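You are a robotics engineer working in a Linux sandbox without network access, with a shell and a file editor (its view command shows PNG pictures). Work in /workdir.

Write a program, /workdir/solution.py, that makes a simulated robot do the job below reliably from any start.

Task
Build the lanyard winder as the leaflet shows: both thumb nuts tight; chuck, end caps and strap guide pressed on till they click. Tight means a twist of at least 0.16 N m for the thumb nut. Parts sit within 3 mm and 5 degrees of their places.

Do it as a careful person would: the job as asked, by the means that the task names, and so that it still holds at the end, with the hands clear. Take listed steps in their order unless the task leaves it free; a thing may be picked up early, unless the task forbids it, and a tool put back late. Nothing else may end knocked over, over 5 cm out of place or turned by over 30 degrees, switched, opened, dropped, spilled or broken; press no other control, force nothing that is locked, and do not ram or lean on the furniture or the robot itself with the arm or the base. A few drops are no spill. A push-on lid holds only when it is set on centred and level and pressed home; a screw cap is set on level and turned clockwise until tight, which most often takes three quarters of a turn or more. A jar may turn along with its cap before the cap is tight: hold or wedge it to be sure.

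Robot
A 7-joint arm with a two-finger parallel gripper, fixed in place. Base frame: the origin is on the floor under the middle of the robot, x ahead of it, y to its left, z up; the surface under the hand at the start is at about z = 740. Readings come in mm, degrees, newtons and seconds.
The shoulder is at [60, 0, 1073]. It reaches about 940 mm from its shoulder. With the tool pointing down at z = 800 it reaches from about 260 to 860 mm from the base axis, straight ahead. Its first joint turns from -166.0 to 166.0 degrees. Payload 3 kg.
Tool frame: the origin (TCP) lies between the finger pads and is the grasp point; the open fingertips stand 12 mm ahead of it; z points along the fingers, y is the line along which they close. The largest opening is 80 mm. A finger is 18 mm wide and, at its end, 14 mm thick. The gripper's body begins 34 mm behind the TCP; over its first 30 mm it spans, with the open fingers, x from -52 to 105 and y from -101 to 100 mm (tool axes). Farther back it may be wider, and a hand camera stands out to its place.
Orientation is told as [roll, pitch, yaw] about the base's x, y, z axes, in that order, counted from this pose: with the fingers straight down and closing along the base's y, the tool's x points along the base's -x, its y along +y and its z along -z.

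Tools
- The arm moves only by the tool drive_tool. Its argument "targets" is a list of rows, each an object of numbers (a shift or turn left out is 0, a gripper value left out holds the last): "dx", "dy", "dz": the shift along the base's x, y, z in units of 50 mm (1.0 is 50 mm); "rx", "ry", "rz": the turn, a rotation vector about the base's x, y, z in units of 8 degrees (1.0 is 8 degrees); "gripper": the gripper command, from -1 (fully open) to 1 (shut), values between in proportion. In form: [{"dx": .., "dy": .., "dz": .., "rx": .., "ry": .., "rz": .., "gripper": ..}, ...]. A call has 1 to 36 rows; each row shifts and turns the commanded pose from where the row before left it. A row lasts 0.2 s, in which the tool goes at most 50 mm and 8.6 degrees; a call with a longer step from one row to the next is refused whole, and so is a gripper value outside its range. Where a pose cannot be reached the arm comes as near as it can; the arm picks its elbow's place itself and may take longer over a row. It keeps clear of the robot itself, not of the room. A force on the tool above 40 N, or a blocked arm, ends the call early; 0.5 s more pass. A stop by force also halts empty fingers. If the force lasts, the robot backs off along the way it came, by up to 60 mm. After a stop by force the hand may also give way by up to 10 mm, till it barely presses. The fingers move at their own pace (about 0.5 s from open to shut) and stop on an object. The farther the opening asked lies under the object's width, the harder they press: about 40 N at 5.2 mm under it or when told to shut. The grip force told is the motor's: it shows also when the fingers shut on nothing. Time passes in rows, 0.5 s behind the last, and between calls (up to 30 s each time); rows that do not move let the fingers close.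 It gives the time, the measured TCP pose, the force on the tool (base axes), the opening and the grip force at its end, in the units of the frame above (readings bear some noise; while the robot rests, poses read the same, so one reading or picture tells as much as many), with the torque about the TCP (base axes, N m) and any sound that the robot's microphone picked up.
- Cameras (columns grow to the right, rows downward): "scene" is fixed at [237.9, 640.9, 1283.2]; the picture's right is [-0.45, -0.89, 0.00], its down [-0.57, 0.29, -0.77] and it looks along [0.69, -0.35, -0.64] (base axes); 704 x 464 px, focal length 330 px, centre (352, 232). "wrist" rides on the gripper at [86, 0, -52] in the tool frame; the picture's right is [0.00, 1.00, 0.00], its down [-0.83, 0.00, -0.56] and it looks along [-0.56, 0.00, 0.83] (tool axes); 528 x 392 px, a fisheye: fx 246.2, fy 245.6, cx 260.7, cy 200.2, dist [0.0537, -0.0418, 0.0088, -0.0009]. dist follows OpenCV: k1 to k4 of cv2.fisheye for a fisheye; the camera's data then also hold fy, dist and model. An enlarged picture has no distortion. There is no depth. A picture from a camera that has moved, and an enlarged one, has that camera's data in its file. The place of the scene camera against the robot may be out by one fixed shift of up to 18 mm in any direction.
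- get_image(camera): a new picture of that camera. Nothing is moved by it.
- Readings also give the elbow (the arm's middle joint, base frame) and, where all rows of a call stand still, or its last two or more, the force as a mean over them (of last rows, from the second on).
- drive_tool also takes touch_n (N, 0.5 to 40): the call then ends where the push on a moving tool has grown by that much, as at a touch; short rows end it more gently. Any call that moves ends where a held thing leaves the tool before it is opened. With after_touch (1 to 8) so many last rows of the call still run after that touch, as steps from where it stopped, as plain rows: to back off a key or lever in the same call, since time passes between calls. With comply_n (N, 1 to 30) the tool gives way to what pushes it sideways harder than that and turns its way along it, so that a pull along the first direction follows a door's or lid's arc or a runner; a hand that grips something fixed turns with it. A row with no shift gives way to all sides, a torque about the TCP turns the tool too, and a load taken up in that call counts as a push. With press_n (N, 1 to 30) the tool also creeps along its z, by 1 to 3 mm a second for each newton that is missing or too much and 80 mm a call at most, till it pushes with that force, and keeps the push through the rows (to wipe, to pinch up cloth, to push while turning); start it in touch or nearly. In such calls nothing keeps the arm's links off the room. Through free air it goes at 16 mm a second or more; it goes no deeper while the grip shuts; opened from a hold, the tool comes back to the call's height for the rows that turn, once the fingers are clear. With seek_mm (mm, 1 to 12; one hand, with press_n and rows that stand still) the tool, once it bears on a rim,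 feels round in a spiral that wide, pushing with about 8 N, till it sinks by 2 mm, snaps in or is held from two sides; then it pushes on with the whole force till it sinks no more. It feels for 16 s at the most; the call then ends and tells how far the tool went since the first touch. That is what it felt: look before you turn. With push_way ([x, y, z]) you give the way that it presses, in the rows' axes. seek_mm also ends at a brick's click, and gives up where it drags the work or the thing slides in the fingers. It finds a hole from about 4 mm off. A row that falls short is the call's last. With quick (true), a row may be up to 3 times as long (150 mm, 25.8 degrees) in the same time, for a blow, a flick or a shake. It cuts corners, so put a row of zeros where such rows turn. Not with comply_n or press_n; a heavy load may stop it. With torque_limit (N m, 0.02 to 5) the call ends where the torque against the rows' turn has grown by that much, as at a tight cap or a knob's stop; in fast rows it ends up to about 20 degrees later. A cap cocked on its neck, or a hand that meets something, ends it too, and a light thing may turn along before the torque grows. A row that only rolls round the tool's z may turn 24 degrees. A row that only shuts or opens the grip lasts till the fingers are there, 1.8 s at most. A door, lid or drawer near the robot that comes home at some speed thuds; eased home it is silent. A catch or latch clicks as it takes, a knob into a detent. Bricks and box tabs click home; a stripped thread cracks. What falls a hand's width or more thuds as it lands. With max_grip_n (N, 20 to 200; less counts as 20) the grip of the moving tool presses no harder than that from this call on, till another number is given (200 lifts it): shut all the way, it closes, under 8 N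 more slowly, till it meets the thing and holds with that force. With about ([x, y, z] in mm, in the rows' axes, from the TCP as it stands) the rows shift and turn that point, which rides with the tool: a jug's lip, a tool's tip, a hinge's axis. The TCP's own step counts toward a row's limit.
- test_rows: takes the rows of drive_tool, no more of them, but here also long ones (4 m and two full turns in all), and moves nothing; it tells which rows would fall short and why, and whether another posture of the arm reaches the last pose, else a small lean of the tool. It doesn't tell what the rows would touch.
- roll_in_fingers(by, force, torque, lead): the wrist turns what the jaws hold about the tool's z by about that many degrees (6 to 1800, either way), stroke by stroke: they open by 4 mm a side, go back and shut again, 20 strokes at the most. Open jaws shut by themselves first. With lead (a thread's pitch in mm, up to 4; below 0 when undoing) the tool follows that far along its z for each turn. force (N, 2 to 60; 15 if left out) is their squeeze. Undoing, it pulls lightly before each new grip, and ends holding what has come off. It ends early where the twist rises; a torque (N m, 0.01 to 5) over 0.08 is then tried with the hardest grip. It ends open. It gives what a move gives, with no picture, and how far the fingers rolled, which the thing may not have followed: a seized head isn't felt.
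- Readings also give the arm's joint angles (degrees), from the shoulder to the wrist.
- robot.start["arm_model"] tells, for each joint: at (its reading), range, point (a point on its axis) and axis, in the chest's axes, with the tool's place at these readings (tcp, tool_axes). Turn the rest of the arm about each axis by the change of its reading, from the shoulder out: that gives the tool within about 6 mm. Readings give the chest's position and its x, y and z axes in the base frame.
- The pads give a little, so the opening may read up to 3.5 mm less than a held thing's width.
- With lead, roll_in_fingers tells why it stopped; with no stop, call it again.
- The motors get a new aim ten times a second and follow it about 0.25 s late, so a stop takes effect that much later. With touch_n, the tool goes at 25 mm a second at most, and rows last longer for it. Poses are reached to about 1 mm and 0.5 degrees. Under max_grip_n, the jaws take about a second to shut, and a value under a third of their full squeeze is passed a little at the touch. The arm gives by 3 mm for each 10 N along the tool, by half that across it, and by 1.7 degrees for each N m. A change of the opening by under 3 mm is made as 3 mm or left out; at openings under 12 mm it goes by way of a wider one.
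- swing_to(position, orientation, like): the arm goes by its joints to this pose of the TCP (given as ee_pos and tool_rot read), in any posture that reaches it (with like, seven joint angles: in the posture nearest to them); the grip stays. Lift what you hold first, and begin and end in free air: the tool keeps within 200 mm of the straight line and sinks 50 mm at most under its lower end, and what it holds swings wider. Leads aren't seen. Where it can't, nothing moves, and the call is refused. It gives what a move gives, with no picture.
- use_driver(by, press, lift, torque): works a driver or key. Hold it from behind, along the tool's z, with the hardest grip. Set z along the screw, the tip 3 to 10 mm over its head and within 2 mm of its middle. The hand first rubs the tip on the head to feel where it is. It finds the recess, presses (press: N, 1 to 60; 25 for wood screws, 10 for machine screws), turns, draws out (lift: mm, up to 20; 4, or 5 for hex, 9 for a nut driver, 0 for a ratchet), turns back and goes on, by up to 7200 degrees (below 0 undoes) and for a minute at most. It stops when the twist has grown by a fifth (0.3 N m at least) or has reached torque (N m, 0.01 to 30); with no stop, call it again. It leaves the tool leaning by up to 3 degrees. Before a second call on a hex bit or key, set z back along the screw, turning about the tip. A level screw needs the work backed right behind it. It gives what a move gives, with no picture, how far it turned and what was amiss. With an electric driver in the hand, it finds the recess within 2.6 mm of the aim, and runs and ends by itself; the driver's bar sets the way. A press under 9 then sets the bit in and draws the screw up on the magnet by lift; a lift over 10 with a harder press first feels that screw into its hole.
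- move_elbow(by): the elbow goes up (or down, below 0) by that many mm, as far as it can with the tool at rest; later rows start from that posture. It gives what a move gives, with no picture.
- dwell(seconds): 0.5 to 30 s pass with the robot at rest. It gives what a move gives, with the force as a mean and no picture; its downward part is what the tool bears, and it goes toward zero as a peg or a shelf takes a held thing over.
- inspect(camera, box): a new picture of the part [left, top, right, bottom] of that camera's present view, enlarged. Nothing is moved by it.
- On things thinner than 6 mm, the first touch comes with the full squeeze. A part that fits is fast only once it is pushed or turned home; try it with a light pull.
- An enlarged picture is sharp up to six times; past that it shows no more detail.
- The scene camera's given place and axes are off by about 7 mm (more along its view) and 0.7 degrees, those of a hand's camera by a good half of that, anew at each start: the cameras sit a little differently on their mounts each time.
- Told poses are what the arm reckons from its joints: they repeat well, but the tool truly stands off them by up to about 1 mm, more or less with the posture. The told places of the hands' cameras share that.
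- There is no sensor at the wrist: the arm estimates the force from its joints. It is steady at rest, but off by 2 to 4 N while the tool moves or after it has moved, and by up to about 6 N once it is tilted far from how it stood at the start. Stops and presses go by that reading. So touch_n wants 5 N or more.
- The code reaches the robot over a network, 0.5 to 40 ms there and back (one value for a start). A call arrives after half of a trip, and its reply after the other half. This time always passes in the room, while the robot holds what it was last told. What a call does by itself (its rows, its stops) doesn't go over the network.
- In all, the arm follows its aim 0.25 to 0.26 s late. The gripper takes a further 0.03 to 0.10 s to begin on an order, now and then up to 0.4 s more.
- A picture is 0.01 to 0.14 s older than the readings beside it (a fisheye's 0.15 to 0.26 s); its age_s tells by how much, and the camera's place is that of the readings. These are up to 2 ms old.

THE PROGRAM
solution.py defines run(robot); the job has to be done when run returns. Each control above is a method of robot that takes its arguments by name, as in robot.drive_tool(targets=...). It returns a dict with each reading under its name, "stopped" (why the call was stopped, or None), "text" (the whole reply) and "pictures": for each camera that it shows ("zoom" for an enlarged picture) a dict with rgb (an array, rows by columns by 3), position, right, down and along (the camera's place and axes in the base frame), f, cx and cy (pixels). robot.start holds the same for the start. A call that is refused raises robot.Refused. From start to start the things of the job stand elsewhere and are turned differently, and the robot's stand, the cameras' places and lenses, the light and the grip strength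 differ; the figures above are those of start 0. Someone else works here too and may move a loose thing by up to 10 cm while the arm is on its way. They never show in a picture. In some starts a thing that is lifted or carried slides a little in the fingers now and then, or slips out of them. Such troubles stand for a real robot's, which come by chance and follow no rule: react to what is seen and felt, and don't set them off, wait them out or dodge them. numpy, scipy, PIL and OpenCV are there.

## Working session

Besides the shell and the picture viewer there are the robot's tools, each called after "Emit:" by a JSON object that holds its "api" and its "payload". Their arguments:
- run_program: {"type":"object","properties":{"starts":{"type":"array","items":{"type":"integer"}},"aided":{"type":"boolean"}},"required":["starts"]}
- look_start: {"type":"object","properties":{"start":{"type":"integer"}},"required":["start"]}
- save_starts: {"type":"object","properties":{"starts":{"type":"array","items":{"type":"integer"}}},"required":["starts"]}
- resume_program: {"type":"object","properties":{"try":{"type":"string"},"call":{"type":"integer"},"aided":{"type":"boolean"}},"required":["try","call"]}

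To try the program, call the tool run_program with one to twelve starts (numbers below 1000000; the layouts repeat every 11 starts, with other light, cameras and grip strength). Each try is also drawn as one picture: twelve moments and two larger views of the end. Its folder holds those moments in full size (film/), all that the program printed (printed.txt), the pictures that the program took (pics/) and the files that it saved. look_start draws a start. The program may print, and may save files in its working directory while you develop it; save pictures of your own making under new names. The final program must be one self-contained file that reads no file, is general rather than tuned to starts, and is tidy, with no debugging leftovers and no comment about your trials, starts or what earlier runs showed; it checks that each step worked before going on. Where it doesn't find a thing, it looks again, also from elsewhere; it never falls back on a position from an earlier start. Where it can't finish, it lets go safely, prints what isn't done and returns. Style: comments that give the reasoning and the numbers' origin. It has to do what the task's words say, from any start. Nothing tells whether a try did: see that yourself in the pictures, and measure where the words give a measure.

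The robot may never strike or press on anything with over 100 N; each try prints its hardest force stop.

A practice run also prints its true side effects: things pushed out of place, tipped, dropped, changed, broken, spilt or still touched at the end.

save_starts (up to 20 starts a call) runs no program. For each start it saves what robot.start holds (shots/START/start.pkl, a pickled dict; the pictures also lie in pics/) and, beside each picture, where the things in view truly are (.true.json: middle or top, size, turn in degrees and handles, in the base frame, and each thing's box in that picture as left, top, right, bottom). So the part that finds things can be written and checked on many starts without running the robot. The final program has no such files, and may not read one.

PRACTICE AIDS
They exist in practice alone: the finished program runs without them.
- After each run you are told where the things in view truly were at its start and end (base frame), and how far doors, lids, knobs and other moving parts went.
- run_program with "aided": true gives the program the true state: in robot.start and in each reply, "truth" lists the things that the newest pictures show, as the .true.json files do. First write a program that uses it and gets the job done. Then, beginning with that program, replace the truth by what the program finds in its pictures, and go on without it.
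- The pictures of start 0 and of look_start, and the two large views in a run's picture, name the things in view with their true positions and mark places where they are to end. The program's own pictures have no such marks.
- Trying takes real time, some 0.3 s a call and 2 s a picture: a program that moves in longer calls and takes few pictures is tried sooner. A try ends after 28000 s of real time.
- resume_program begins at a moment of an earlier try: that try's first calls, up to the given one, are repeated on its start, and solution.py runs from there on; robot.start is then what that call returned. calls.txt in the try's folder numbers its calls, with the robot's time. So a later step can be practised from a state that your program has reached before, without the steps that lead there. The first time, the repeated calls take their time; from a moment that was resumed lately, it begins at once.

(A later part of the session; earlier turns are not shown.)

View /workdir/v/ends.png

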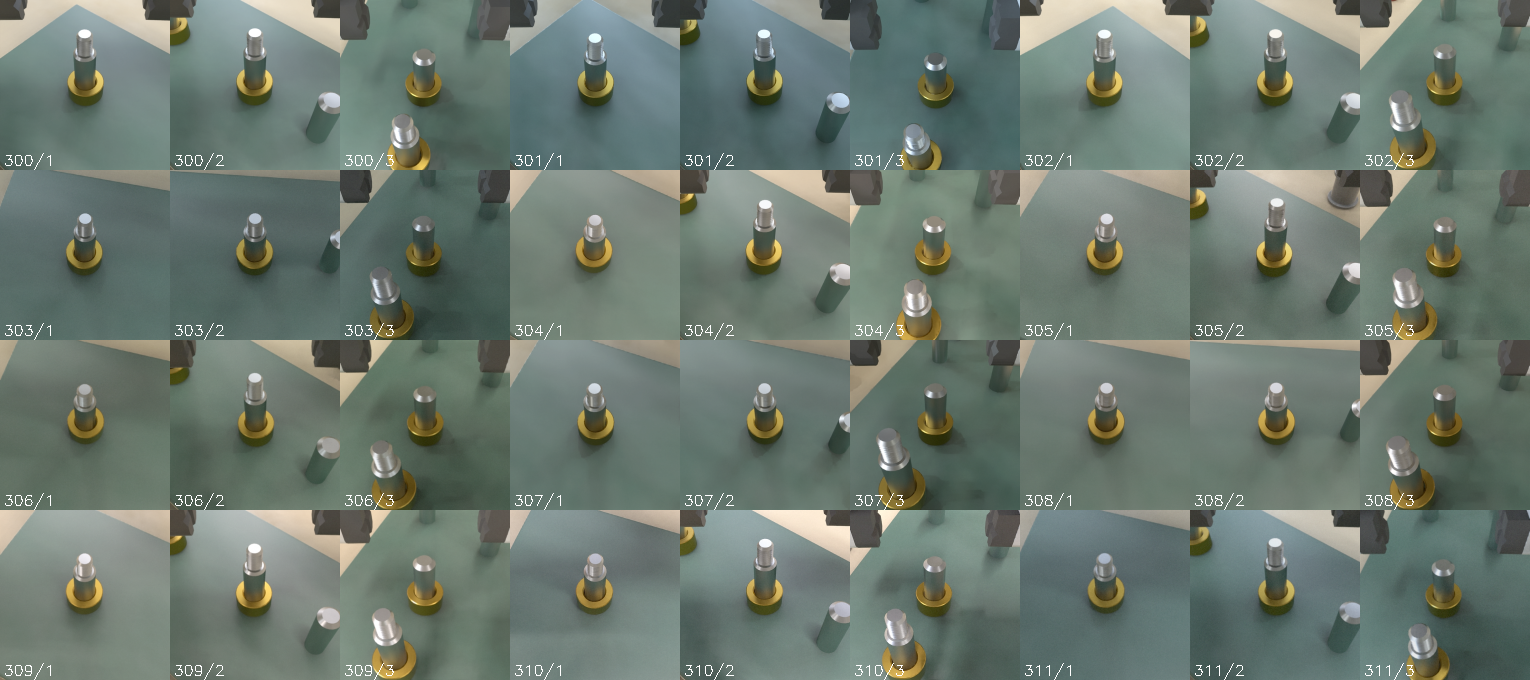

